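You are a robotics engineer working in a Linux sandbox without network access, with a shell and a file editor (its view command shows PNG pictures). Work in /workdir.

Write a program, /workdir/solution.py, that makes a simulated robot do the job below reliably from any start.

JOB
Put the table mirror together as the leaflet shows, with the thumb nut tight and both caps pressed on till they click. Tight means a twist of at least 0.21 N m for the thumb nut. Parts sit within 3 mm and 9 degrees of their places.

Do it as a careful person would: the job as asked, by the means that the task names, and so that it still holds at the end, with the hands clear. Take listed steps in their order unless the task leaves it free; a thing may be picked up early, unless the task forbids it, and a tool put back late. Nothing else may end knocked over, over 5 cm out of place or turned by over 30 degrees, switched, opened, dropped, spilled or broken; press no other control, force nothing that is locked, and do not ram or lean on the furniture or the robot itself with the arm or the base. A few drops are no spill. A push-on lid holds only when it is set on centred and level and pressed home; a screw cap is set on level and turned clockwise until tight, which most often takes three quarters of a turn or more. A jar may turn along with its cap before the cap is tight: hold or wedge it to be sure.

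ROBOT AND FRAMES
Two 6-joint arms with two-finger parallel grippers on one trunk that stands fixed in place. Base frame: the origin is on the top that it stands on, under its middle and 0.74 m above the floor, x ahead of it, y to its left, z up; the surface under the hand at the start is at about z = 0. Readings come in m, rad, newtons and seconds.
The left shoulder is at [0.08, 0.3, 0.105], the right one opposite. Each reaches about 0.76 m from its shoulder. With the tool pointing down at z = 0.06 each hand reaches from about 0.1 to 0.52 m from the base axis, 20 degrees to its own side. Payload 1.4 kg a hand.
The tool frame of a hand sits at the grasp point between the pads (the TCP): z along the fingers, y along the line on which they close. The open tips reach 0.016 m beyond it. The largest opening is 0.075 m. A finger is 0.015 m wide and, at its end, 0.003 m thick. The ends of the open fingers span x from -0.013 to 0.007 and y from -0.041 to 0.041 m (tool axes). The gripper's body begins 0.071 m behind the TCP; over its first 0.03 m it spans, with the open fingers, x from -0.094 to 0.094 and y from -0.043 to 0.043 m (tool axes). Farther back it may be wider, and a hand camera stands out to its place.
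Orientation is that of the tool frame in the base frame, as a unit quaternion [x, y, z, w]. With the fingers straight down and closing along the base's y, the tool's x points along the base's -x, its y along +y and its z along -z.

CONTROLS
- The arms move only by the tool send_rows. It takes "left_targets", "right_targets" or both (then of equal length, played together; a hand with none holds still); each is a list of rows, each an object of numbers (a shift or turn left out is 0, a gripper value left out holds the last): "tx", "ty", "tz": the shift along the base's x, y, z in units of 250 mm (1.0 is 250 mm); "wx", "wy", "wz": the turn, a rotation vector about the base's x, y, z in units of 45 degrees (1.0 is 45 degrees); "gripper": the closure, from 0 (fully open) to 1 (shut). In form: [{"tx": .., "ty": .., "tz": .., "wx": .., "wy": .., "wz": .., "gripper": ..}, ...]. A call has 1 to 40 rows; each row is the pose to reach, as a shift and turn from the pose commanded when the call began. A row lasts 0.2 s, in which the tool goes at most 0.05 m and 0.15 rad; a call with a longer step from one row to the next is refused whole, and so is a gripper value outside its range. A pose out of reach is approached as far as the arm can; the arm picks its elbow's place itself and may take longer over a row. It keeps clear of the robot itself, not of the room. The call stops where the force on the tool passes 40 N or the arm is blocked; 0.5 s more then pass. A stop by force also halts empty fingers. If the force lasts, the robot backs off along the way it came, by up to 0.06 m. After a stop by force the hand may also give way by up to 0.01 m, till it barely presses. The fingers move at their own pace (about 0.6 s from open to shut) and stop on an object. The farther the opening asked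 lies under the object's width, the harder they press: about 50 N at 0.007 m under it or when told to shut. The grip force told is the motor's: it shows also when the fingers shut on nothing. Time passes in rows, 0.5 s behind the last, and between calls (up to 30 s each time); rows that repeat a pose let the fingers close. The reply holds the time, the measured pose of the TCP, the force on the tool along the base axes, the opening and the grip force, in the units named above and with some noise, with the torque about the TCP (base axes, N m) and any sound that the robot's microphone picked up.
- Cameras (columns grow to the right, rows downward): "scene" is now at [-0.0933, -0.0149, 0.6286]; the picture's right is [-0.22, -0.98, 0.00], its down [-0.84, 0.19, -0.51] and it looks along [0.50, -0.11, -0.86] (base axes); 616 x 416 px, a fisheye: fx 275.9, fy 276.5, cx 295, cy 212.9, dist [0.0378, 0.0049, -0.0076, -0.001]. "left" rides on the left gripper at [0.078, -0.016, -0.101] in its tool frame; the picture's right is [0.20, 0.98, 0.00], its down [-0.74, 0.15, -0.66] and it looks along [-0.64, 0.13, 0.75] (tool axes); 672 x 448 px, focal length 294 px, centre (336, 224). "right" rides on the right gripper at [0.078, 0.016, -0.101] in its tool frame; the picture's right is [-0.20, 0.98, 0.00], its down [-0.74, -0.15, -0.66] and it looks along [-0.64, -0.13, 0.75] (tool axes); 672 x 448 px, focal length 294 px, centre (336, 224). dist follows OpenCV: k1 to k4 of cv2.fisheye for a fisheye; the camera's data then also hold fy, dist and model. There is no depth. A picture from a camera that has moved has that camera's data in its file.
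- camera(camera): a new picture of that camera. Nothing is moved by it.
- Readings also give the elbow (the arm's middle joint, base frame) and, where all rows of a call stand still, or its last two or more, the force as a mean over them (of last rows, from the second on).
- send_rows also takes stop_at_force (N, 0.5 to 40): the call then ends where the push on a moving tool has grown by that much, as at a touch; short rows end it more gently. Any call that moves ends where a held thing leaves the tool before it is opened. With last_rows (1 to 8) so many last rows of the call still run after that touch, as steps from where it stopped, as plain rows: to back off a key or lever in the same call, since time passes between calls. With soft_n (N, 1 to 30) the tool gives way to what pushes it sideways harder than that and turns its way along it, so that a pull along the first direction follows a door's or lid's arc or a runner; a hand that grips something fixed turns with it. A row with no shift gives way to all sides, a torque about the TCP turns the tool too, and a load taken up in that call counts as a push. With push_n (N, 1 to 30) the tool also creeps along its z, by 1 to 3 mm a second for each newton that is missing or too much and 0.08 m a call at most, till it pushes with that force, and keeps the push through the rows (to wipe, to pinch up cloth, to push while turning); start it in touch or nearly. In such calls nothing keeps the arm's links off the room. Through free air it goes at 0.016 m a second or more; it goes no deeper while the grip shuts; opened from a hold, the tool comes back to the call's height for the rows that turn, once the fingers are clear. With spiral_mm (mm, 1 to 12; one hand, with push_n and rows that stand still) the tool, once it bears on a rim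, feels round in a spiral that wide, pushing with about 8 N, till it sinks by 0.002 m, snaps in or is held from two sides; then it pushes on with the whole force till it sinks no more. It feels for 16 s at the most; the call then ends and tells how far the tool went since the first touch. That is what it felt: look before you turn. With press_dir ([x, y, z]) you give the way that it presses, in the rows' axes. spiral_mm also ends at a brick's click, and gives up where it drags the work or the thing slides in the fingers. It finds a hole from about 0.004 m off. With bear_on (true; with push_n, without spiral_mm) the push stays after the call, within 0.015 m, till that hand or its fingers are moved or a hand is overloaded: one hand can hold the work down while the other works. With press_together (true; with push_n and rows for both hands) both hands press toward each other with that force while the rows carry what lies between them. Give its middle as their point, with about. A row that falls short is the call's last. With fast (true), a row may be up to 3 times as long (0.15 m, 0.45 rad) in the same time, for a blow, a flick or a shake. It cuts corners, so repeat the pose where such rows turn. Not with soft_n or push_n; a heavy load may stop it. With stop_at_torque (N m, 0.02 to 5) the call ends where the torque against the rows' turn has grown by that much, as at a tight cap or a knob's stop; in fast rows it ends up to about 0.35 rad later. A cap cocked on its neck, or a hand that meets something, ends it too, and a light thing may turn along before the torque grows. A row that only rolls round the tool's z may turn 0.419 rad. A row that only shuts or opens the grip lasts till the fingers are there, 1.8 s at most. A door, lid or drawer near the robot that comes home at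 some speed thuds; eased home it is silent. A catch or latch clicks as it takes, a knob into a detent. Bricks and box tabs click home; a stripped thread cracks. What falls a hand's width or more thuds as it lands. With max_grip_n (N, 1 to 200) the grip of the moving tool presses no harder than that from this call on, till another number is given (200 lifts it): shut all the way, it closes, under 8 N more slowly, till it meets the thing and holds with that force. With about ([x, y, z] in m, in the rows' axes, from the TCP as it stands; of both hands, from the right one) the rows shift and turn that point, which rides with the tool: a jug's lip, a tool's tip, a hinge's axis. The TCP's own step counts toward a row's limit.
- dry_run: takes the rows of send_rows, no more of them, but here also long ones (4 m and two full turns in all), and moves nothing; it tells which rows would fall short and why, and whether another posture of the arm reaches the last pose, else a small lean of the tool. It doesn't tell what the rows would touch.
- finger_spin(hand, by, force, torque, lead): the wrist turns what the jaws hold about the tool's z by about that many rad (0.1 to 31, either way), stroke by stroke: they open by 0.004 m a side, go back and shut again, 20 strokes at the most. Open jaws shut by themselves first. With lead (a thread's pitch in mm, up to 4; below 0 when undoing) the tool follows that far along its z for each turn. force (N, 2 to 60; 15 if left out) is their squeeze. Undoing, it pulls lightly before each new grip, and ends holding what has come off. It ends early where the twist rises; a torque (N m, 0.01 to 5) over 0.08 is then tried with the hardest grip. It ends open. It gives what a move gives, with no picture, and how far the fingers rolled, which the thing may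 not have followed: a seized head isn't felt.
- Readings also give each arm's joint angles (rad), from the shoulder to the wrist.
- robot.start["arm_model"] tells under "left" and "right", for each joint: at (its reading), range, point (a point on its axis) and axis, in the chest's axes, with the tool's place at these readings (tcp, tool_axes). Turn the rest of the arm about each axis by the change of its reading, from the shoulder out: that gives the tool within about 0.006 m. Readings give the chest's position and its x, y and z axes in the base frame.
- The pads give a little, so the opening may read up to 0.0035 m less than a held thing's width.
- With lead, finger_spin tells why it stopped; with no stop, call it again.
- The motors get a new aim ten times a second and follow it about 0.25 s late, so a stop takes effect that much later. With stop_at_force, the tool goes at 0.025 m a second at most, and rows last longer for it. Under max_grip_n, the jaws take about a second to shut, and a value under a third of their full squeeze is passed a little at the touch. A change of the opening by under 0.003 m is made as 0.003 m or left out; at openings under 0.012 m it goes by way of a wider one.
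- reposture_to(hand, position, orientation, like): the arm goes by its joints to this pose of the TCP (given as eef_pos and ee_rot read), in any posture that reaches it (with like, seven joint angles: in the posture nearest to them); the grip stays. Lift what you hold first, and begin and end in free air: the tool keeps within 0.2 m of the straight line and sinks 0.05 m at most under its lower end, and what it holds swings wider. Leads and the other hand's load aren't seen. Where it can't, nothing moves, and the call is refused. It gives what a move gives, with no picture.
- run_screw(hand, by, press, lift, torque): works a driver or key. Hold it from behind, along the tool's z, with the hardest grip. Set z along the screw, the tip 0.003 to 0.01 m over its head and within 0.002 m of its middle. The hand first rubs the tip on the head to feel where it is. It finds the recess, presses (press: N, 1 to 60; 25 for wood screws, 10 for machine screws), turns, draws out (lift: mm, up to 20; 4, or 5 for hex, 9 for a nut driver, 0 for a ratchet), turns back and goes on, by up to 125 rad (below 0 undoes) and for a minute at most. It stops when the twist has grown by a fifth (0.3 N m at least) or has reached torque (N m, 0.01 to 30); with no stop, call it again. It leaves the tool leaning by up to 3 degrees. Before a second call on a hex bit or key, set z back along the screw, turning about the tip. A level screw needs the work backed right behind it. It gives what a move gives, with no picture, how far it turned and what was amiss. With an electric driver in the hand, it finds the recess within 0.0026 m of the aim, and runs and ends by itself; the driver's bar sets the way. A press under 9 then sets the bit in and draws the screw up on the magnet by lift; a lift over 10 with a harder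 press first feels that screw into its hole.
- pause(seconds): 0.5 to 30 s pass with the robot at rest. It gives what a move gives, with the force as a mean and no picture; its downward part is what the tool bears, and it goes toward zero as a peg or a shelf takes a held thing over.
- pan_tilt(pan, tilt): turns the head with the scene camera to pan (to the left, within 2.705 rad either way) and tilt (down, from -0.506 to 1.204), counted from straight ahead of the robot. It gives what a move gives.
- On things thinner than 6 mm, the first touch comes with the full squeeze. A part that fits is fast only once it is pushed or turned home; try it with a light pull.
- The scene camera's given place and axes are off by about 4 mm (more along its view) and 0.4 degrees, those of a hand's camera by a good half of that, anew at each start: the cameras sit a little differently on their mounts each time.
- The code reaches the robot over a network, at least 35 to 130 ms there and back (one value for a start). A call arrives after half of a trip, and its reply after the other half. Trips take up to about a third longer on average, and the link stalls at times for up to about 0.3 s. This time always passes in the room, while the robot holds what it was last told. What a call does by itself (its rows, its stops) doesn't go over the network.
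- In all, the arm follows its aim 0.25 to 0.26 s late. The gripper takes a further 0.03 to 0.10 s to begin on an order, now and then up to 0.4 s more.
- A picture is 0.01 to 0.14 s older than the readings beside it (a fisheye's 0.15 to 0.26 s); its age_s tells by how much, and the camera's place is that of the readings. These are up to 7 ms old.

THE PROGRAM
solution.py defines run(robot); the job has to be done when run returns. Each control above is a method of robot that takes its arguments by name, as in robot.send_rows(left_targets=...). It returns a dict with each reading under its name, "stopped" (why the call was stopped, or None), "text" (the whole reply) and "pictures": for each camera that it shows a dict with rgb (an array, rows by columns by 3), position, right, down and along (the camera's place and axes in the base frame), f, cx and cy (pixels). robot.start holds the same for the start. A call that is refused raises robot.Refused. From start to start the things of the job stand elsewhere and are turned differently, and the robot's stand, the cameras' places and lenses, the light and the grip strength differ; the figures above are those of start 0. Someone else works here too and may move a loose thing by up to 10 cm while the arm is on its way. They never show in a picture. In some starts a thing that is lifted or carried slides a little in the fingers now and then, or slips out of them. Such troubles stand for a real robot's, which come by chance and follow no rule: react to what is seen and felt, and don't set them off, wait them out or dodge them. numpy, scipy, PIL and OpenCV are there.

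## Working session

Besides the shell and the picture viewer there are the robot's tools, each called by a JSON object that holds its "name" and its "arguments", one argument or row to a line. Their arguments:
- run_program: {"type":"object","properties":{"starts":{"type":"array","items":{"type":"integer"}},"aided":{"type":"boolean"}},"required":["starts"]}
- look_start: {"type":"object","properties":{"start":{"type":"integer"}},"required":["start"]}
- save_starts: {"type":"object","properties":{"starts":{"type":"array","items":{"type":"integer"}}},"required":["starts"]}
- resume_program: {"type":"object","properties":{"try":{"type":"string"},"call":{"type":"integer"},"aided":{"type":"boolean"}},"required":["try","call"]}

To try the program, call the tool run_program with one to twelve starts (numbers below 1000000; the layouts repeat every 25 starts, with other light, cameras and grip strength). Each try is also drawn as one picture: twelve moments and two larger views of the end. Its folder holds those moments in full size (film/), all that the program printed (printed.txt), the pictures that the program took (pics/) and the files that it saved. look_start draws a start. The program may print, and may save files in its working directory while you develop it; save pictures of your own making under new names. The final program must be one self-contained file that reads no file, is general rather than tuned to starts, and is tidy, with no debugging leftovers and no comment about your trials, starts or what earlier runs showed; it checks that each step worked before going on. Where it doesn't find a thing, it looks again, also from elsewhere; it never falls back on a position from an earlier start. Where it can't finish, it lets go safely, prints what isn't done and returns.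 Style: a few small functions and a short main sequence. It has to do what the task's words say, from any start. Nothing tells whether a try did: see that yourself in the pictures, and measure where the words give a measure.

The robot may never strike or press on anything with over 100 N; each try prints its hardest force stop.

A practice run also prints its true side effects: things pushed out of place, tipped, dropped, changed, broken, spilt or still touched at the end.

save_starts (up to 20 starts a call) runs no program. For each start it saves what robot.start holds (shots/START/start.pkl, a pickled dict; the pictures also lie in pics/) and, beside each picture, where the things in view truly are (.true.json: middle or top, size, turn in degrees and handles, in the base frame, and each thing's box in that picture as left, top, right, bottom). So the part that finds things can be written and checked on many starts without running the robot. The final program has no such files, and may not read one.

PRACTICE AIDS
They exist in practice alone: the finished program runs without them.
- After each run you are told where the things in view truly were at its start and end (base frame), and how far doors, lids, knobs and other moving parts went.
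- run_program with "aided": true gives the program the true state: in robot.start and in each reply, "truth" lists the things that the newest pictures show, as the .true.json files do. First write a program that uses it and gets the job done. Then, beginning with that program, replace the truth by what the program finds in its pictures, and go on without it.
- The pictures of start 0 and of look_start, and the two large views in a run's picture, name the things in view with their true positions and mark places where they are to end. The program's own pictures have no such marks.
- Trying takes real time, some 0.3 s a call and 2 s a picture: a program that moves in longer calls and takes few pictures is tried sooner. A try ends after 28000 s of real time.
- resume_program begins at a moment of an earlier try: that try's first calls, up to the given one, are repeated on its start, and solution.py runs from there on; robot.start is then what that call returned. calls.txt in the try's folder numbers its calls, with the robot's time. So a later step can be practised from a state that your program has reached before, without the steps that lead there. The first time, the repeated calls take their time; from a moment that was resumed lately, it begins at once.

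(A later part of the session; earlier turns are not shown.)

```bash
cd /workdir && cat dev.py x_search.py t_site.py ovs.py; ls runs
```

```text
import pickle,time
from PIL import Image
np.set_printoptions(precision=2,suppress=True,linewidth=170)
def truth_objs(truth):
    out={}; posts=[]; cnt={}
    for t in truth:
        n=t['name'].split()[-1]; c=np.array(t['centre'],float); R=Z*t['yaw']*DEG
        if n!='mirror': c[2]=0.008 if n=='post' else 0
        else: c[2]=0.080; out['rack']=frame([c[0],c[1],0],R)
        if n=='post': posts.append(c); Rp=R
        if n in('post','cap'): cnt[n]=cnt.get(n,0)+1; n=f'{n} {cnt[n]}'
        out[n]=frame(c,R)
    if len(posts)==2: out['holder']=frame([*np.mean(posts,0)[:2],0],Rp)
    return out
def overlay(view,names=None,sc=2,extra={}):
    im=cv2.resize(view.rgb.astype(np.uint8),None,fx=sc,fy=sc,interpolation=cv2.INTER_CUBIC)
    for n,T in {**view.things,**extra}.items():
        if n.split()[0] in('palm','finger') or (names and n not in names): continue
        P,N,rim=view.outline(n,T)
        for u,r in zip(view.project(carry(T,P)),rim):
            x,y=((u+0.5)*sc-0.5).round().astype(int); cv2.rectangle(im,(x,y),(x+(sc>2),y+(sc>2)),(0,255,0) if r else (255,0,255),-1)
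    return im
def from_truth(w,things,noise=None):
    b=w.belief
    for n,T in truth_objs(things).items():
        if n in STORED: continue
        sy=shape_of(n).symmetry; s=spread([3,3,0.1],[0.1,0.1,{12:10,4:30}.get(sy,3)])
        b.define(n,T,s); w.missing.discard(n); w.places.append(T[:3,3])
import threading,os,sys
T00=time.time()
def watchdog(sec):
    def bye(): print('WATCHDOG',flush=True); os._exit(1)
    t=threading.Timer(sec,bye); t.daemon=True; t.start()
def log(*a):
    out=[]
    for x in a:
        if isinstance(x,np.ndarray) and x.shape==(6,): x=(x*np.r_[[1e3]*3,[1/DEG]*3]).round(1)
        out.append(x)
    print(f'[{Proxy.n}]',*out,flush=True)
class Proxy:
    n=0
    def __init__(s,robot): s.r=robot; s.start=robot.start; s.Refused=robot.Refused; s.truth=None
    def __getattr__(s,k):
        f=getattr(s.r,k)
        def g(**kw):
            o=f(**kw); Proxy.n+=1
            if o.get('truth'): s.truth=o['truth']
            if k!='camera': s.last=o
            t=o.get('text','')
            if k not in('camera','dry_run'):
                extra=[l for l in t.split('\n') if l and not re.match(r'(t|left_.*|right_.*|chest.*|head.*|truth.*):',l) and 'joints allow' not in l]
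                if o.get('stopped') or extra: log(k,'STOP' if o.get('stopped') else '',o.get('stopped') or '',' | '.join(extra)[:600])
            return o
        return g
def state(w):
    b=w.belief
    return dict(n=Proxy.n,b=(b.value,b.parent,b.rows,b.cov),w={k:v for k,v in w.__dict__.items() if k not in('robot','belief','arms','last_view','last')},arms={s:{k:v for k,v in a.__dict__.items() if k!='belief'} for s,a in w.arms.items()})
def checkpoint(w,label,**extra):
    import gzip; pickle.dump({**state(w),**extra},gzip.open(f'ck_{label}.pkl','wb',1)); log('CHECKPOINT',label)
def restore(robot,path):
    import gzip; d=pickle.load(gzip.open(path)); w=World.__new__(World); w.__dict__.update(d['w']); w.robot=robot; b=w.belief=Belief(); b.value,b.parent,b.rows,b.cov=d['b']; w.arms={}
    for s,v in d['arms'].items(): a=Arm.__new__(Arm); a.__dict__.update(v); a.belief=b; w.arms[s]=b.arms[s]=a
    Proxy.n=d['n']; w.extra=d
    if robot:
        q=[a.q for a in w.arms.values()]
        if 'left_eef_pos' in robot.start: w.take(robot.start)
        log('restored',[((a.q-x)*1e3).round().tolist() for a,x in zip(w.arms.values(),q)])
    return w
_measure=World.measure
def measure_(w,view,name):
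    r=_measure(w,view,name)
    if r is not None: view.notes=getattr(view,'notes',[])+[f"{'' if r else '!'}{name[:3]}{name[-1] if ' ' in name else ''} {w.last[0]:.2f}/{w.last[1]}"]
    return r
World.measure=measure_
def flush(w):
    v=w.__dict__.pop('last_view',None)
    if v is not None:
        print(f'[{v.n}] look',v.camera[0],' '.join(getattr(v,'notes',[])),flush=True); k=-1 if v.camera[0]!='s' else 1
        cv2.imwrite(f'ov_{v.n:03d}.jpg',overlay(v)[::k,::k,::-1],[1,85])
_view=World.view
def view_(w,*a):
    flush(w); v=w.last_view=_view(w,*a); v.n=Proxy.n; W[:]=[w]; return v
World.view=view_
W=[]; _log=log
def log(*a):
    if W and a and a[0]!='guess': flush(W[0])
    _log(*a)
_guess=best_guess
def best_guess(w,view,name,decoys):
    s,T=_guess(w,view,name,decoys); log('guess',view.camera[0],name,round(s,2),'' if T is None else T[:2,3]); return s,T
_persist=persist
def persist(w,action,*a):
    checkpoint(w,(a[0] if a else 'foot').replace(' ','')); return _persist(w,action,*a)
_Trouble_init=Trouble.__init__
def tinit(s,*a): _Trouble_init(s,*a); log('TROUBLE',*a)
Trouble.__init__=tinit
_run=run
def run(robot):
    watchdog(1500); _run(Proxy(robot)); log('end',f'{time.time()-T00:.0f}s')
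def run(robot):
    watchdog(300); robot=Proxy(robot); w=World(robot); wake_up(w)
    try: search(w)
    except Trouble: pass
    import json; TO=truth_objs(json.load(open('/workdir/layouts.json'))[str(min(range(25),key=lambda s:0))]) if 0 else None
    checkpoint(w,'searched'); log('end',f'{time.time()-T00:.0f}s')
import sys,json
from core import *
exec(open('dev.py').read())
L=json.load(open('layouts.json'))
for s in eval(sys.argv[1]):
    st=pickle.load(open(f'shots/{s}/start.pkl','rb'))
    class R: start=st
    th=L[str(s)]
    names=[t['name'] for t in th]
    if 'leaflet' not in names: th.append(dict(name='leaflet',centre=[0.61,-0.1,0],yaw=-90))
    if 'thumb nut' not in names: th.append(dict(name='nut',centre=[0.45,-0.35,0],yaw=0))
    if names.count('post cap')<2: th.append(dict(name='cap',centre=[0.48,-0.2,0],yaw=0))
    w=World(R); from_truth(w,th); t=time.time(); poses=w.poses()
    picks={n:pick_efforts(w,n,poses) for n in ('foot',*SEATS)}
    try: site=choose_site(w)
    except Trouble as e: print(s,e,{n:round(least(p),1) for n,p in picks.items()}); continue
    out=[]; t=time.time()-t; poses['foot']=site
    for step in SEATS:
        pk=pick_efforts(w,step,poses); se=seat_efforts(w,step,site@seat_on_foot(step),Room(w,poses)); c=se+pk; a,k=np.unravel_index(c.argmin(),c.shape); G=GRASPS[kind(step)][k,0]
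        out.append(f"{step[:3]} {'LR'[a]}{np.degrees(np.arcsin(-G[2,0])):.0f} {pk[a,k]:.1f}+{se[a,k]:.1f}" if np.isfinite(c.min()) else f"{step[:3]} relay {least(pk):.1f}+{least(se):.1f}")
        poses[step]=site@seat_on_foot(step)
    print(s,f'{t:.0f}s',site[:2,3],f'{unframe(site)[5]/DEG:.0f}','stay' if np.allclose(site[:2,3],w.belief.pose('foot')[:2,3]) else 'move','|'.join(out),flush=True)
import sys,glob
from PIL import Image,ImageDraw
run=glob.glob(f'/workdir/runs/{sys.argv[1]}*')[0]; ns=sys.argv[2].split(','); crop=eval(sys.argv[3]) if len(sys.argv)>3 else (300,150,1044,850); sc=float(sys.argv[4]) if len(sys.argv)>4 else 1
w,h=int((crop[2]-crop[0])*sc),int((crop[3]-crop[1])*sc); nc=max(1,min(len(ns),1600//w))
im=Image.new('RGB',(w*nc,h*((len(ns)-1)//nc+1)))
for k,n in enumerate(ns):
    a=Image.open(f'{run}/ov_{int(n):03d}.jpg').crop(crop).resize((w,h),Image.BICUBIC); ImageDraw.Draw(a).text((3,3),n,fill='yellow'); im.paste(a,(w*(k%nc),h*(k//nc)))
im.save('/tmp/a.png')
002_start1
004_start5
005_start5
006_start30
006_start5
007_start5
008_start30
008_start55
009_start30
009_start55
009_start80
010_start0
011_start0
012_start0
013_start0
014_start0
015_start0
016_start0
017_start0
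018_start0
019_start0
020_start0
021_start0
022_start1
022_start10
022_start11
022_start12
022_start13
022_start2
022_start3
022_start4
022_start6
022_start7
022_start8
022_start9
023_start12
023_start9
024_start0
024_start5
```

View /workdir/start0/pics/000_scene.png

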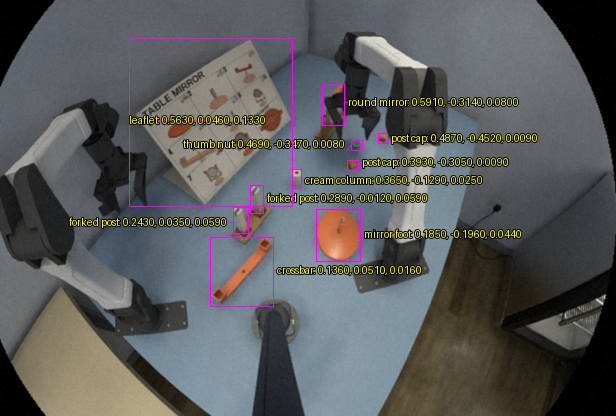

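```bash
cd /workdir && grep -v "guess" runs/024_start5/printed.txt | cut -c1-170 | head -330
```

```text
[9] look l hant 0.89/185
[17] look r hant 0.90/190
[17] CHECKPOINT foot
[18] look s foo 1.00/92 rac 0.81/130 hol 0.83/73 cro 0.86/91 col 0.80/35 cap1 0.74/39 cap2 0.76/39 nut 0.81/27
[19] look l foo 1.00/36 hol 0.87/107 pos1 0.69/163 pos2 0.79/103
[20] look r rac 0.75/128 mir 0.91/114
[22] look r foo 0.96/108 rac 0.96/80 mir 0.99/119 nut 0.70/72 cap1 0.85/92 cap2 0.85/99
[25] look l foo 1.00/66 hol 0.88/83 pos2 0.91/68 pos1 0.88/86 col 0.95/106
[27] look l cro 0.83/121 hol 0.89/107 pos1 0.67/157 pos2 0.79/123
[30] look r rac 0.87/156 mir 0.83/117 cap1 0.88/81 nut 0.76/64
[31] site [140.   0.   0.  -0.  -0. -90.]
[31] pick foot left 12 1.4038165269331984
[33] look l foo 0.97/135 hol 0.82/71 pos2 0.90/108 pos1 0.87/71 col 0.79/157 cap2 0.88/119
[36] look l foo 0.84/127 !pos2 0.52/29 hol 0.70/79 col 0.65/205 cap2 0.87/147
[36] steer left [-1.  -1.2 -4.   0.2  0.3  0.2]
[38] look l foo 0.81/127 !pos2 0.56/27 hol 0.71/79 col 0.69/208 cap2 0.89/148
[38] steer left [ 0.1 -0.3 -1.7  0.2  0.   0.2]
[40] look l foo 0.82/125 hol 0.77/72 col 0.67/106 cap2 0.87/150
[40] steer left [0.3 0.2 0.8 0.2 0.  0. ]
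[42] look l foo 0.81/191 col 0.75/107 cap2 0.90/150
[44] look l foo 0.81/190 col 0.68/108 cap2 0.89/149
[44] in hand [-0.5  0.1 -1.  -0.   0.4  0. ]
[46] look l foo 0.94/192 cap2 0.78/107 cap1 0.84/84
[46] steer foot [-2.1 -1.1  7.6 -0.2  1.1  0.2]
[48] look l foo 0.78/191 cap2 0.87/112 cap1 0.86/80
[48] steer foot [ 0.9  1.7 -2.8  0.1 -0.1  0.2]
[50] look l foo 0.79/191 cap2 0.85/112 cap1 0.86/89
[50] steer foot [-1.9  0.5 -2.  -0.2  0.4  0.2]
[51] lower 2 [ 1.5 -0.2  3.7  0.1 -0.1 -0.2] [2.9, -4.2, -5.0]
[52] lower -1 [ 1.2 -0.2  0.7  0.2 -0.2 -0.2] [0.8, -0.7, -0.6]
[53] lower -3 [ 1.4 -0.1  0.6  0.2 -0.2 -0.2] [1.5, -1.2, 0.9]
[57] look l foo 0.90/198 cap2 0.75/96
[57] CHECKPOINT column
[60] look s foo 0.97/109 rac 0.79/130 hol 0.76/76 cro 0.85/89 pos2 0.69/46 !pos1 0.62/45 mir 0.77/85 col 0.81/36 cap2 0.74/39 nut 0.89/28 cap1 0.74/38
[60] in place? column [320.1  38.7 -16.   -0.1  -0.   -4.2]
[60] pick column left 1 1.6125001067443145
[62] look l hol 0.98/19 rac 0.90/33 col 0.95/175
[64] look l rac 0.95/27 col 0.93/173
[67] look l col 0.89/212
[67] steer left [ 1.2  0.1 -1.2 -0.1  0.3  0.1]
[69] look l col 0.91/109
[69] steer left [ 0.9  0.1  2.2 -0.1 -0.1 -0.1]
[71] look l col 0.90/211
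[71] steer left [ 0.5  0.2 -1.2  0.1  0.   0.1]
[73] look l col 0.83/128
[75] look l col 0.92/129
[75] in hand [-1.  -0.1  1.7  0.   0.2  0.1]
[77] look l foo 1.00/111 col 0.73/128 nut 0.74/65 cap1 0.77/64
[77] steer column [ 1.3 -0.1 14.1 -0.8  0.3  0.6]
[79] look l foo 1.00/112 col 0.74/129 nut 0.68/65 cap1 0.78/64
[79] steer column [ 1.3 -0.1 -0.4 -0.  -0.4  0.4]
[81] look l foo 1.00/113 col 0.74/129 !nut 0.66/65 cap1 0.83/66
[81] steer column [ 0.3 -0.3 -1.6 -0.1  0.  -0.2]
[82] lower 70 [-0.1 -0.1 71.1  0.   0.1 -0.1] [1.0, -4.1, 0.7]
[83] lower 66 [-0.5  0.1 68.   0.1  0.2 -0.1] [1.3, -2.9, 1.3]
[84] lower 62 [-0.3 -0.1 64.2  0.1  0.1 -0.1] [1.2, -2.7, 1.3]
[85] lower 56 [-0.7  0.3 56.2  0.2  0.2 -0.1] [0.9, 1.0, 0.7]
[86] lower 48 [-0.6  0.3 48.7  0.2  0.1 -0.1] [1.0, 0.2, 2.0]
[87] lower 42 [-0.1  0.2 43.2  0.2  0.2 -0.1] [0.4, 1.3, 2.1]
[88] lower 34 [-0.4  0.4 35.2  0.2  0.1 -0.1] [1.2, 0.0, 1.8]
[89] lower 28 [ 0.   0.3 29.2  0.1 -0.1 -0.1] [-0.6, 0.0, 1.4]
[90] lower 21 [-0.1  0.1 23.2  0.2 -0.1  0.1] [0.3, 0.7, 1.7]
[91] lower 14 [ 0.   0.1 15.3  0.2 -0.2  0. ] [0.2, -0.3, 1.9]
[92] lower 7 [ 0.3  0.1  8.6  0.2 -0.2  0.1] [-0.3, 0.0, 0.9]
[93] lower 0 [ 0.5  0.1  1.8  0.2 -0.2  0.1] [-0.1, 1.0, 1.4]
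[94] lower -3 [ 0.5  0.2  0.3  0.2 -0.1  0.1] [0.5, 0.1, 5.0]
[96] look l foo 0.91/151 col 0.94/111 nut 0.70/72 cap1 0.71/52
[96] sunk [ 0.2  0.2  0.6  0.4 -0.4 -0.2]
[99] look l foo 0.98/144 col 0.95/152 !nut 0.66/64 cap1 0.77/40
[99] in place? column [ 0.   0.4  0.3 -0.1  0.1 -1.5]
done: column
[99] CHECKPOINT crossbar
[101] look s foo 0.98/109 rac 0.78/128 hol 0.77/75 cro 0.87/89 pos2 0.69/47 !pos1 0.60/46 mir 0.76/85 col 0.89/38 cap2 0.77/39 nut 0.88/28 cap1 0.72/39
[101] in place? crossbar [-381.7   69.3  -65.6    0.1    0.    70.8]
[101] pick crossbar left 1 1.134425195256675
[103] look l cro 0.83/149 hol 0.87/59
[106] look l cro 0.84/157 !hol 0.61/26
[106] steer left [ 1.4  1.1 -2.5  0.3 -0.  -0. ]
[108] look l cro 0.83/129 !hol 0.52/26
[108] steer left [-0.4  0.4  0.5  0.1 -0.1 -0.2]
[110] look l cro 0.85/83 hol 0.82/68
[112] look l cro 0.95/81 hol 0.75/70
[112] in hand [ 0.5  0.  -0.5 -0.1  0.2  0.1]
[114] look l cro 0.81/81 foo 1.00/170 col 0.94/64 nut 0.70/81 cap1 0.83/85
[114] steer crossbar [-1.3  2.3  5.3 -0.3  0.1  0.1]
[116] look l cro 0.82/81 foo 1.00/168 col 0.94/61 nut 0.74/83 cap1 0.83/87
[116] steer crossbar [ 1.8  0.5  1.4 -0.  -0.2  0.2]
[118] look l cro 0.85/81 foo 1.00/173 col 0.93/61 nut 0.73/82 cap1 0.84/87
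[118] steer crossbar [ 0.4  0.4 -0.2  0.  -0.1 -0.1]
[119] lower 20 [-0.5  0.  19.5 -0.   0.2 -0.1] [-0.5, 0.1, 0.4]
[120] lower 16 [-0.6 -0.3 16.9 -0.   0.2 -0.1] [0.7, -0.4, 0.4]
[121] lower 12 [-1.1 -0.4 12.2 -0.   0.2 -0.1] [1.4, -0.3, 1.1]
[122] lower 6 [-0.2 -0.4  6.3  0.  -0.1  0. ] [0.7, 0.6, 2.1]
[123] lower -1 [-0.2 -0.3 -0.   0.1 -0.4  0. ] [0.8, 0.5, 4.4]
[124] lower -3 [-0.1 -0.4 -0.   0.1 -0.4 -0.1] [0.5, -0.6, 5.8]
[126] look l cro 0.77/80 foo 0.98/199 col 0.96/53 nut 0.84/87 cap1 0.86/89
[126] sunk [-0.7 -0.5  1.1  0.4 -0.8  0.1]
[129] look l cro 0.80/188 foo 0.92/245 col 0.89/45 nut 0.68/77 cap1 0.79/81
[129] in place? crossbar [-0.3 -0.1  0.2  2.9 -0.3  0.4]
done: crossbar
[129] CHECKPOINT nut
[131] look s foo 0.90/89 rac 0.78/128 !cro 0.52/140 hol 0.79/76 pos2 0.69/47 !pos1 0.61/45 mir 0.77/85 !cap2 0.65/38 nut 0.93/28 cap1 0.72/39
[133] look r rac 0.91/127 pos2 0.81/111 mir 0.89/34 nut 0.75/90 cap2 0.90/125 cap1 0.83/121
[134] in place? nut [212.7 -67.3 -75.4   0.   -0.1   8. ]
[134] pick nut right 0 1.6356391082835748
[136] look r foo 0.87/155 !cro 0.49/60 cap1 0.90/102 nut 0.78/135 !col 0.63/76 cap2 0.88/34
[139] look r rac 0.93/15 foo 0.93/135 cro 0.96/26 cap1 0.84/127 nut 0.91/154 col 0.83/124
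[139] steer right [ 3.6 -2.7 -3.3  0.4  0.3  1.2]
[141] look r foo 0.94/138 cro 1.00/26 cap1 0.93/130 nut 0.80/158 col 0.72/134
[141] steer right [-0.3  0.3 -1.1 -0.1  0.1  0.1]
[143] look r foo 0.89/137 cro 1.00/18 cap1 0.87/149 nut 0.85/160 col 0.74/135
[143] steer right [ 0.   0.5  1.5 -0.   0.1 -0.1]
[145] look r foo 0.92/137 cro 0.95/22 cap1 0.83/132 nut 0.82/158 col 0.71/136
[145] steer right [ 0.5  0.8  1.3 -0.2 -0.2  0.2]
[147] look r foo 0.91/203 cro 0.96/27 cap1 0.84/148 nut 0.86/97 col 0.71/136
[149] look r foo 0.86/214 cro 0.80/51 cap1 0.91/125 nut 0.87/97 col 0.73/140
[149] in hand [-0.7 -0.  -1.2  0.2 -0.4 -0.1]
[151] look r !cro 0.53/105 foo 0.90/152 nut 0.91/98 col 0.94/61 !cap2 0.51/33 cap1 0.84/27
[151] steer nut [ 0.   2.6  1.2  0.  -1.5 -0.7]
[153] look r !cro 0.43/104 foo 0.89/272 nut 0.96/97 col 0.94/61 cap1 1.00/17
[153] steer nut [-0.3  0.3  1.3 -0.   0.2  0.6]
[154] lower 10 [1.  0.4 8.1 0.  0.1 0. ] [1.9, 0.8, 0.3]
[155] lower 6 [ 0.5  0.2  5.6  0.2  0.4 -0.2] [2.1, 1.9, 1.9]
[156] lower 3 [ 0.5  0.1  5.5  0.2  0.4 -0.3] [2.8, 2.3, 5.5]
[157] lower -3 [ 0.3  0.1  5.3  0.2  0.8 -0.3] [2.2, 1.9, 6.4]
[159] look r !cro 0.50/105 foo 0.90/269 nut 0.95/97 col 0.94/67 cap1 0.81/21
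[159] sunk [ 0.3  0.7  5.8  0.4  0.9 -0.1]
[162] look r cro 0.71/107 foo 0.89/277 nut 0.93/133 col 0.93/51 cap2 0.80/76 cap1 0.85/61
[162] in place? nut [ 0.1 -0.3  6.5  1.1  0.4  1. ]
[165] look l cro 0.75/102 foo 0.97/268 nut 0.88/133 col 0.81/47 cap1 0.87/86
[168] look l !cro 0.64/101 foo 0.96/152 nut 0.80/157 col 0.75/62 cap1 0.91/99
[168] steer left [-0.3 -0.4 -2.9 -0.2 -0.3 -0.2]
[170] look l cro 0.69/99 foo 0.92/286 nut 0.90/159 col 0.85/64 cap1 0.88/99
[170] steer left [-0.4  0.9  0.4 -0.1 -0.5 -0.2]
[173] stroke [-0.22, -0.33, 0.07] [1.1, -3.1, 4.4]
[175] look l cro 0.78/99 foo 0.90/243 nut 0.83/157 col 0.81/59 cap1 0.86/71
[175] nut [ -0.   -0.1   6.1   0.2   0.4 -58.8] foot [140.6  -1.4  -0.   -0.1   0.1 -90.9] bar 0.20690088866077502
[179] stroke [-0.24, -0.27, 0.07] [-0.7, -1.5, 3.4]
[181] look l cro 0.81/97 foo 0.90/249 nut 0.74/158 col 0.79/61 !cap1 0.36/74
[181] nut [ -0.1  -0.2   5.7   0.3   0.3 -58.1] foot [142.4  -1.4  -0.   -0.1   0.  -91. ] bar 0.5779985631361575
[185] stroke [-0.24, -0.32, 0.08] [-0.8, -2.0, 4.4]
[187] look l cro 0.72/103 foo 0.94/240 nut 0.82/156 col 0.83/59 !cap1 0.30/85
[187] nut [ -0.   -0.3   5.8   0.3   0.4 -57.1] foot [142.5  -1.1  -0.   -0.1   0.  -90.6] bar 0.02053159205281124
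[191] stroke [-0.22, -0.23, 0.09] [0.5, -1.9, 3.3]
[193] look l cro 0.79/96 foo 0.92/258 nut 0.74/157 col 0.78/61 cap1 0.71/90
[193] nut [ -0.   -0.1   5.1   0.2   0.3 -56.3] foot [142.3  -1.2  -0.   -0.1   0.  -91.9] bar 0.2249289537921256
[197] stroke [-0.24, -0.16, 0.05] [0.1, -1.6, 5.1]
[199] look l cro 0.83/94 foo 0.91/255 nut 0.74/158 col 0.81/61 cap1 0.89/85
[199] nut [ -0.1  -0.2   4.5   0.2   0.4 -55. ] foot [142.4  -0.9  -0.   -0.1   0.  -92.3] bar 0.46146587243331993
[203] stroke [-0.1, -0.03, 0.07] [1.1, -1.4, 5.7]
[205] look l cro 0.82/102 foo 0.91/260 nut 0.77/155 col 0.79/62 cap1 0.80/95
[205] nut [ -0.1  -0.2   4.    0.2   0.3 -54.3] foot [142.4  -1.3  -0.   -0.1   0.  -92. ] bar 0.3218053770243067
[209] stroke [-0.12, -0.1, 0.06] [1.7, -2.2, 2.9]
[211] look l cro 0.81/96 foo 0.93/267 nut 0.76/157 col 0.79/60 cap1 0.77/90
[211] nut [ -0.   -0.2   3.6   0.3   0.4 -52.9] foot [142.5  -1.1  -0.   -0.1  -0.  -92.3] bar 0.47032170223682
[215] stroke [-0.17, -0.27, 0.09] [-0.2, -2.4, 4.7]
[217] look l cro 0.81/98 foo 0.94/247 nut 0.80/154 col 0.80/62 cap1 0.76/107
[217] nut [ -0.   -0.2   3.2   0.2   0.4 -52.7] foot [142.6  -1.5  -0.   -0.1  -0.  -92.3] bar 0.40420107159997215
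[221] stroke [-0.34, -0.23, 0.07] [0.2, -1.8, 3.9]
[223] look l cro 0.80/92 foo 0.94/245 nut 0.81/159 col 0.83/59 !cap1 0.55/96
[223] nut [ -0.   -0.1   2.9   0.2   0.4 -51.2] foot [143.6  -1.5  -0.   -0.1  -0.  -92.3] bar 0.6117348306070819
[227] stroke [-0.31, -0.23, 0.05] [-0.5, -1.6, 4.5]
[229] look l cro 0.77/89 foo 0.96/236 nut 0.80/157 col 0.86/57 cap1 0.78/111
[229] nut [ -0.   -0.2   2.4   0.2   0.3 -49.9] foot [142.6  -1.4  -0.   -0.1  -0.  -92.4] bar 0.4846522240630028
[233] stroke [-0.18, -0.35, 0.09] [0.7, -2.9, 3.9]
[235] look l cro 0.76/86 foo 0.97/237 nut 0.81/159 col 0.86/52 cap1 0.75/118
[235] nut [ -0.1  -0.2   1.9   0.2   0.3 -49.5] foot [142.6  -1.3  -0.   -0.1  -0.  -92.4] bar 0.425674199477256
[239] stroke [-0.24, -0.29, 0.09] [-1.0, -1.7, 1.4]
[241] look l cro 0.74/89 foo 0.97/240 nut 0.83/158 col 0.87/50 cap1 0.80/126
[241] nut [ -0.   -0.1   1.5   0.2   0.3 -48.6] foot [143.   -1.4  -0.   -0.1  -0.  -92.7] bar 0.2862848380275195
[245] stroke [-0.2, -0.09, 0.04] [1.0, -1.6, 2.4]
[247] look l cro 0.72/89 foo 0.95/261 nut 0.75/155 col 0.83/50 cap1 0.79/131
[247] nut [  0.1  -0.1   1.5   0.1   0.4 -48. ] foot [143.8  -1.3  -0.   -0.1  -0.  -93. ] bar 0.30349195304208965
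[251] stroke [-0.2, -0.28, 0.08] [0.7, -2.9, 3.7]
[253] look l cro 0.80/85 foo 0.97/240 nut 0.85/159 col 0.83/48 cap1 0.79/133
[253] nut [ -0.1  -0.2   0.7   0.2   0.2 -46. ] foot [143.4  -1.4  -0.   -0.1  -0.  -93.2] bar 0.4128743672617766
[257] send_rows STOP stopped in row 23 (left hand): the torque grew by the amount asked; the commanded pose is now the measured one stopped in row 23 (left hand): the tor
[257] stroke [0.06, -0.15, -0.1] [-0.4, -0.2, 1.1]
[259] look l !cro 0.61/117 foo 0.97/283 nut 0.77/156 col 1.00/65 cap2 0.91/92 !cap1 0.71/32
[259] nut [ 0.2 -0.   0.7 -0.2  0.3 20.2] foot [143.7  -1.1  -0.   -0.1  -0.  -93. ] bar 0.4071954108365585
[261] cinch -4 [-0.04, 0.0, 0.03] [0.7, 0.9, -1.7]
[262] cinch -3 [0.06, 0.01, 0.01] [-1.1, 3.8, -1.0]
[263] cinch -2 [-0.04, -0.05, 0.05] [-1.1, 3.5, -0.9]
[264] cinch -1 [0.05, -0.05, 0.05] [0.6, 0.3, 1.8]
[265] cinch 0 [-0.06, 0.02, 0.02] [-1.4, 3.8, -2.1]
[267] cinch 0 [-0.11, 0.02, -0.05] [-1.4, 0.4, 8.7]
[268] cinch 1 [-0.04, 0.03, 0.19] [-1.2, 4.6, 4.8]
[269] cinch 2 [-0.08, 0.04, 0.23] [-1.2, 4.6, 5.5]
[270] cinch 3 [0.06, -0.17, 0.29] [-0.7, 4.3, 5.2]
[271] cinch 4 [-0.05, -0.18, 0.29] [-1.2, 3.2, 5.7]
[272] cinch 5 [0.08, -0.2, 0.29] [-2.2, 3.6, 5.9]
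[273] cinch 6 [0.01, -0.24, 0.29] [-2.1, 4.2, 7.8]
[274] cinch 7 [0.17, -0.19, 0.36] [-0.8, 0.2, 10.8]
[275] cinch 8 [0.15, -0.19, 0.4] [-0.4, 0.2, 12.6]
[277] look l !cro 0.49/113 foo 0.97/264 nut 0.78/156 col 0.98/56 cap2 1.00/13
[277] nut [ 0.2 -0.1  0.8 -0.1  0.5  7.8] foot [143.9  -1.   -0.   -0.1  -0.  -93.5] bar 0.399346395560786
done: nut
[278] CHECKPOINT post1
[280] look s foo 0.84/93 rac 0.78/130 !cro 0.52/132 hol 0.79/76 pos2 0.70/47 !pos1 0.60/46 mir 0.77/85 !nut 0.68/36 cap2 0.71/35 cap1 0.79/38
[280] in place? post 1 [ 350.9 -238.8  -75.6    2.3   -0.4    3.7]
[280] pick post 1 left 2 1.5954526403880922
[282] look l pos1 0.87/107 hol 0.93/144 !pos2 0.62/213 cap2 0.80/82
[285] look l pos1 0.87/168 hol 0.84/127 !pos2 0.42/156 cap2 0.82/105
[285] steer left [-1.  -2.  -2.9 -0.   0.1 -0.1]
[287] look l pos1 0.84/174 hol 0.85/100 !pos2 0.34/149 cap2 0.82/106
[287] steer left [-0.2  0.3  0.1  0.3  0.  -0.3]
[289] look l pos1 0.74/123 hol 0.87/111 pos2 0.83/36 cap2 0.85/107
[291] look l pos1 0.88/107 hol 0.92/115 !pos2 0.44/29 cap2 0.85/104
[291] in hand [-0.2 -0.  -0.1 -0.4 -0.7  0.1]
[293] look l cro 0.74/61 pos1 0.89/108 cap1 0.81/112
[293] steer post 1 [ 2.4 -0.3  6.2 -0.5 -0.7 -0.5]
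[295] look l cro 0.77/56 pos1 0.88/108 cap1 0.83/115
[295] steer post 1 [-1.5 -2.4  1.8 -0.2  0.4  0.3]
[297] look l cro 0.73/60 pos1 0.83/108 cap1 0.82/114
[297] steer post 1 [ 1.  -0.9 -0.3  0.1 -0.1  0.3]
[299] look l !cro 0.67/59 pos1 0.86/107 cap1 0.82/114 cro 0.78/58
[299] steer post 1 [ 0.5 -0.1  1.1 -0.8  0.6  0.2]
[300] lower 20 [-0.4  0.4 22.  -0.1  0.2  0.1] [-1.3, 2.5, -1.1]
[301] lower 17 [-0.2  0.  18.9  0.   0.1 -0.1] [-0.3, -3.8, 1.9]
[302] lower 14 [-0.   0.2 15.3  0.1  0.1 -0.1] [1.0, -4.2, 1.1]
[303] lower 7 [-0.1  0.4  7.5  0.1  0.1 -0.1] [0.7, -4.4, 0.1]
[304] lower 0 [ 0.   0.5  2.   0.   0.1 -0.2] [1.0, -4.1, 3.1]
[305] lower -3 [-0.1  0.5  1.8  0.   0.2 -0.1] [1.3, -3.9, 2.9]
[307] look l cro 0.67/78 pos1 0.87/117 nut 0.98/54 cap1 0.79/120
[307] sunk [ 0.4  0.4  1.2  0.1  0.6 -0.6]
[310] look l cro 0.78/126 foo 1.00/59 pos1 0.74/153 nut 0.91/154 cap1 0.80/97
[310] in place? post 1 [-0.   0.3  0.3 -1.3  0.1  3. ]
done: post 1
[310] CHECKPOINT post2
[312] look s foo 0.85/92 rac 0.79/130 !cro 0.60/126 !pos1 0.51/44 hol 0.72/83 pos2 0.71/47 mir 0.76/85 !nut 0.67/36 cap2 0.71/35 cap1 0.76/38
[312] in place? post 2 [ 123.2 -244.   -77.4    1.6    1.     3.7]
[312] pick post 2 left 2 1.3448114691720288
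[314] look l hol 0.91/121 pos2 0.79/119 cap2 0.87/110
[317] look l hol 0.95/84 pos2 0.85/171 cro 0.80/140 cap2 0.83/83 !nut 0.47/42
[317] steer left [-1.2  0.  -1.2  0.1 -0.  -0.1]
[319] look l hol 0.91/120 pos2 0.78/173 cro 0.82/134 cap2 0.87/82 !col 0.54/97 !nut 0.55/42
[319] steer left [-0.4 -0.2 -0.7  0.1  0.  -0.1]
[321] look l hol 0.89/119 pos2 0.90/124 cro 0.84/134 cap2 0.89/81 !col 0.52/97 !nut 0.43/43
[323] look l hol 0.97/100 pos2 0.86/108 cro 0.81/130 cap2 0.75/141 nut 0.71/46
[323] in hand [ 0.1  0.   0.8 -0.3 -0.7  0. ]
[325] look l pos2 0.89/110 foo 0.90/239 cro 0.79/124 col 0.77/41 nut 0.85/34
[325] steer post 2 [ 1.1  0.5  7.7 -0.2 -0.5  0.9]
[327] look l pos2 0.91/107 foo 0.93/244 cro 0.68/123 col 0.79/42 nut 0.80/32
[327] steer post 2 [ 0.1  0.3 -0.4 -0.2  0.2 -0.1]
[328] lower 20 [-0.8  0.2 19.8  0.   0.1 -0.2] [-1.3, 0.4, 1.0]
[329] lower 17 [-0.5  0.2 18.2  0.1 -0.  -0.3] [0.7, -1.6, 2.2]
[330] lower 14 [-0.6  0.2 13.8  0.1 -0.1 -0.3] [0.3, -1.9, 1.3]
[331] lower 7 [-0.5  0.1  5.9  0.2 -0.2 -0.3] [0.3, -2.5, 2.6]
[332] lower 0 [-0.6  0.1  0.7 -0.   0.1 -0.3] [0.6, -1.9, 3.4]
[333] lower -3 [-0.8 -0.1  0.6 -0.1  0.3 -0.3] [0.5, -1.7, 4.1]
[335] look l pos2 0.86/119 foo 0.97/245 cro 0.74/97 col 0.76/44 cap2 0.94/52 nut 0.82/21
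[335] sunk [ 0.2 -0.1  1.9 -0.3 -0.2 -0.2]
[338] look l pos2 0.74/115 foo 0.89/198 !cro 0.62/112 !pos1 0.64/131 !col 0.56/37 cap2 0.91/140 !nut 0.72/29
[338] in place? post 2 [ 0.  -0.1  0.4 -0.5 -0.1 -1. ]
done: post 2
[338] CHECKPOINT mirror
[340] look s foo 0.83/91 rac 0.78/131 cro 0.69/111 !pos1 0.48/44 !pos2 0.63/43 hol 0.71/87 mir 0.77/85 !nut 0.68/36 !cap2 0.66/30 cap1 0.76/38
[342] look r rac 0.94/117 mir 0.91/28 cap2 0.92/149 cap1 0.84/124
[343] in place? mirror [-217.8 -274.4  -81.7    0.6   -0.     4.1]
[343] pick mirror right 3 1.7789710065431312
[345] look r rac 0.85/135 mir 0.74/161 pos1 0.91/77 cap1 0.91/75
[348] look r rac 0.81/136 !mir 0.63/155 pos1 0.96/26 cap1 0.90/82 mir 0.87/155
[348] steer right [ 0.8 -1.7  1.  -0.2 -0.6  0.7]
[350] look r rac 0.88/142 mir 0.88/157 pos1 0.97/34 cap1 0.89/81
[350] steer right [ 2.1 -1.1  2.5 -0.4 -0.3  0.1]
[352] look r rac 0.81/132 mir 0.88/153 pos1 0.94/35 cap1 0.88/80
[352] steer right [ 0.1  0.6 -0.7  0.1 -0.   0.1]
[354] look r rac 0.80/117 mir 0.91/96 pos1 0.94/34 cap1 0.89/80
[356] look r rac 0.89/103 mir 0.84/97 pos1 0.96/50 cap1 0.86/82
[356] in hand [ 0.1  0.1  0.7  0.   0.2 -0.1]
[358] look r mir 0.79/100 pos1 0.75/78 foo 0.98/23 cro 0.99/90 pos2 0.98/109 nut 0.95/44
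[358] steer mirror [-1.   0.1  0.2 -0.6  2.2  0.3]
[360] look r pos1 0.82/77 mir 0.86/99 foo 1.00/16 cro 0.98/87 pos2 0.94/127 nut 0.90/36
[360] steer mirror [-0.4 -1.   0.6 -0.1 -0.3 -0. ]
[362] look r pos1 0.85/79 mir 0.88/100 foo 0.94/16 cro 0.97/88 pos2 0.96/129 nut 0.94/37
[362] steer mirror [-0.5 -0.8  0.7  0.  -0.2 -0.3]
[364] look r pos1 0.81/88 mir 0.86/101 foo 1.00/17 cro 1.00/86 pos2 0.93/121 nut 0.92/39
[364] steer mirror [-1.5  0.   0.4  0.  -0.  -0.3]
[366] look r pos1 0.87/82 mir 0.77/99 foo 0.98/16 cro 0.99/86 pos2 0.96/113 nut 0.94/33
[366] steer mirror [-0.   1.1  1.5  0.2 -0.4  0.4]
[368] look r pos1 0.87/77 mir 0.89/101 foo 1.00/13 cro 0.99/86 pos2 0.95/122 nut 0.95/32
[368] steer mirror [ 1.3 -0.   1.5  0.  -0.5  0. ]
[370] look r pos1 0.83/86 mir 0.86/99 foo 0.84/20 cro 1.00/88 pos2 0.91/116 nut 0.93/40
[370] steer mirror [-0.3 -0.1 -0.9 -0.2  0.4  0. ]
[371] lower 20 [-0.9  0.1 16.2  0.4  0.8 -0.2] [0.8, 2.5, 0.6]
[372] lower 17 [-0.7  0.1 12.5  0.5  0.9 -0.3] [0.7, 2.4, 1.2]
[373] lower 14 [-1.1  0.1  9.5  0.5  0.7 -0.4] [1.3, 2.5, 1.3]
[374] lower 7 [-1.  -0.   3.2  0.4  0.6 -0.4] [0.7, 2.4, 1.8]
[375] lower 0 [-0.7  0.5  1.6  0.3 -0.1 -0.2] [1.2, 1.3, 3.9]
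[376] lower -3 [-0.6  1.   1.9  0.2 -0.5 -0.1] [1.5, -0.3, 5.4]
[378] look r pos1 0.88/86 mir 0.74/91 foo 1.00/24 cro 0.93/88 pos2 0.99/84 nut 0.80/56 col 0.84/16
[378] sunk [-0.6  0.4  2.5  0.3 -0.5  0.2]
[381] look r pos1 0.77/139 mir 0.88/181 cro 0.79/100 pos2 0.87/127 !nut 0.65/29 cap2 0.85/27
[381] in place? mirror [ 0.3  3.6  0.6  2.3 -1.3 -2.8]
[381] TROUBLE the mirror does not sit right
trouble: the mirror does not sit right
[383] look s foo 0.86/67 rac 0.81/167 cro 0.76/104 !pos1 0.55/37 !pos2 0.49/41 !mir 0.46/110 hol 0.69/87 !cap2 0.66/29 cap1 0.76/38
[385] look r hol 0.80/120 cap2 0.88/111
[386] in place? mirror [ 0.3  3.6  0.6  2.3 -1.3 -2.8]
[386] pick mirror right 8 1.3885176165313
[388] look r pos1 0.91/82 foo 0.88/16 !mir 0.35/164 cro 0.81/90 pos2 0.88/129 !nut 0.54/56 mir 0.74/166
[391] look r pos1 0.70/90 foo 0.83/23 !mir 0.31/149 !cro 0.36/87 !pos2 0.33/133 !nut 0.53/82 !mir 0.52/177 mir 0.71/113
[391] steer right [ 8.5 -2.1 -8.6  9.1 -1.7  2.6]
[393] look r !pos1 0.61/72 mir 0.70/158 cro 1.00/61 !pos2 0.71/28 nut 0.87/43
[393] steer right [-2.  -0.5  1.4 -0.3 -0.8 -0.3]
[395] look r pos1 0.82/80 !mir 0.60/159 foo 1.00/25 cro 0.93/97 nut 0.87/51 mir 0.78/167
[395] steer right [-0.9  2.1  2.2 -4.8 -1.5 -2.3]
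[397] look r !pos1 0.44/80 !mir 0.22/162 foo 0.82/34 !cro 0.50/61 pos2 0.76/146 !nut 0.63/71 !mir 0.52/168 !mir 0.58/143
[397] TROUBLE the mirror is not where it should be
trouble: the mirror is not where it should be
[397] TROUBLE no free way for the right arm
[400] look s foo 0.90/63 rac 0.81/168 cro 0.73/116 !pos1 0.55/39 !pos2 0.52/36 mir 0.81/113 hol 0.71/87 nut 0.94/15 !cap2 0.66/30 cap1 0.76/38
[402] look r !mir 0.28/90 foo 0.73/124 cro 0.86/129 hol 0.83/79 col 0.98/55 nut 0.91/56 cap2 0.85/88 !mir 0.27/91 mir 0.67/74
[404] look r pos2 0.86/43 cap2 0.92/120
[405] in place? mirror [  6.3  -1.1  -5.3   4.  -10.2  -0.3]
[405] pick mirror left 8 1.410985635802466
[407] look l pos2 0.80/135 cro 0.78/96 !mir 0.21/148 nut 0.85/43 mir 0.73/146
[409] look l pos2 0.76/118 cro 0.83/84 mir 0.73/153 nut 0.96/23
[412] look l pos2 0.73/121 cro 0.89/66 !mir 0.59/141 pos1 0.75/68 nut 0.89/37 cap1 0.86/86 mir 0.69/140
[412] steer left [ 1.  -0.2 -0.4 -0.3  0.2 -0.3]
[414] look l pos2 0.78/116 cro 0.89/70 mir 0.65/142 !pos1 0.63/84 nut 0.94/35 cap1 0.88/89
[414] steer left [-0.7  0.9  0.2 -0.2 -0.4  0.1]
[416] look l !pos2 0.07/117 cro 0.92/66 mir 0.70/191 !pos1 0.63/134 nut 0.94/34 cap1 0.85/91
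[418] look l pos2 0.87/86 mir 0.73/117 cro 0.92/76
[418] in hand [-0.1 -0.3 -0.6  0.2  2.2 -0.3]
[420] look l !pos2 0.56/71 mir 0.78/123 cro 0.99/91 pos1 0.65/127
[420] steer mirror [-1.8  1.1  7.9  0.2  8.  -0.4]
[422] look l pos2 0.74/141 mir 0.70/122 cro 0.95/72 !pos1 0.59/135
[422] steer mirror [-1.7 -1.  -2.1 -0.2  1.   0.6]
[424] look l pos2 0.73/136 mir 0.76/115 cro 0.98/61 !pos1 0.41/138
```

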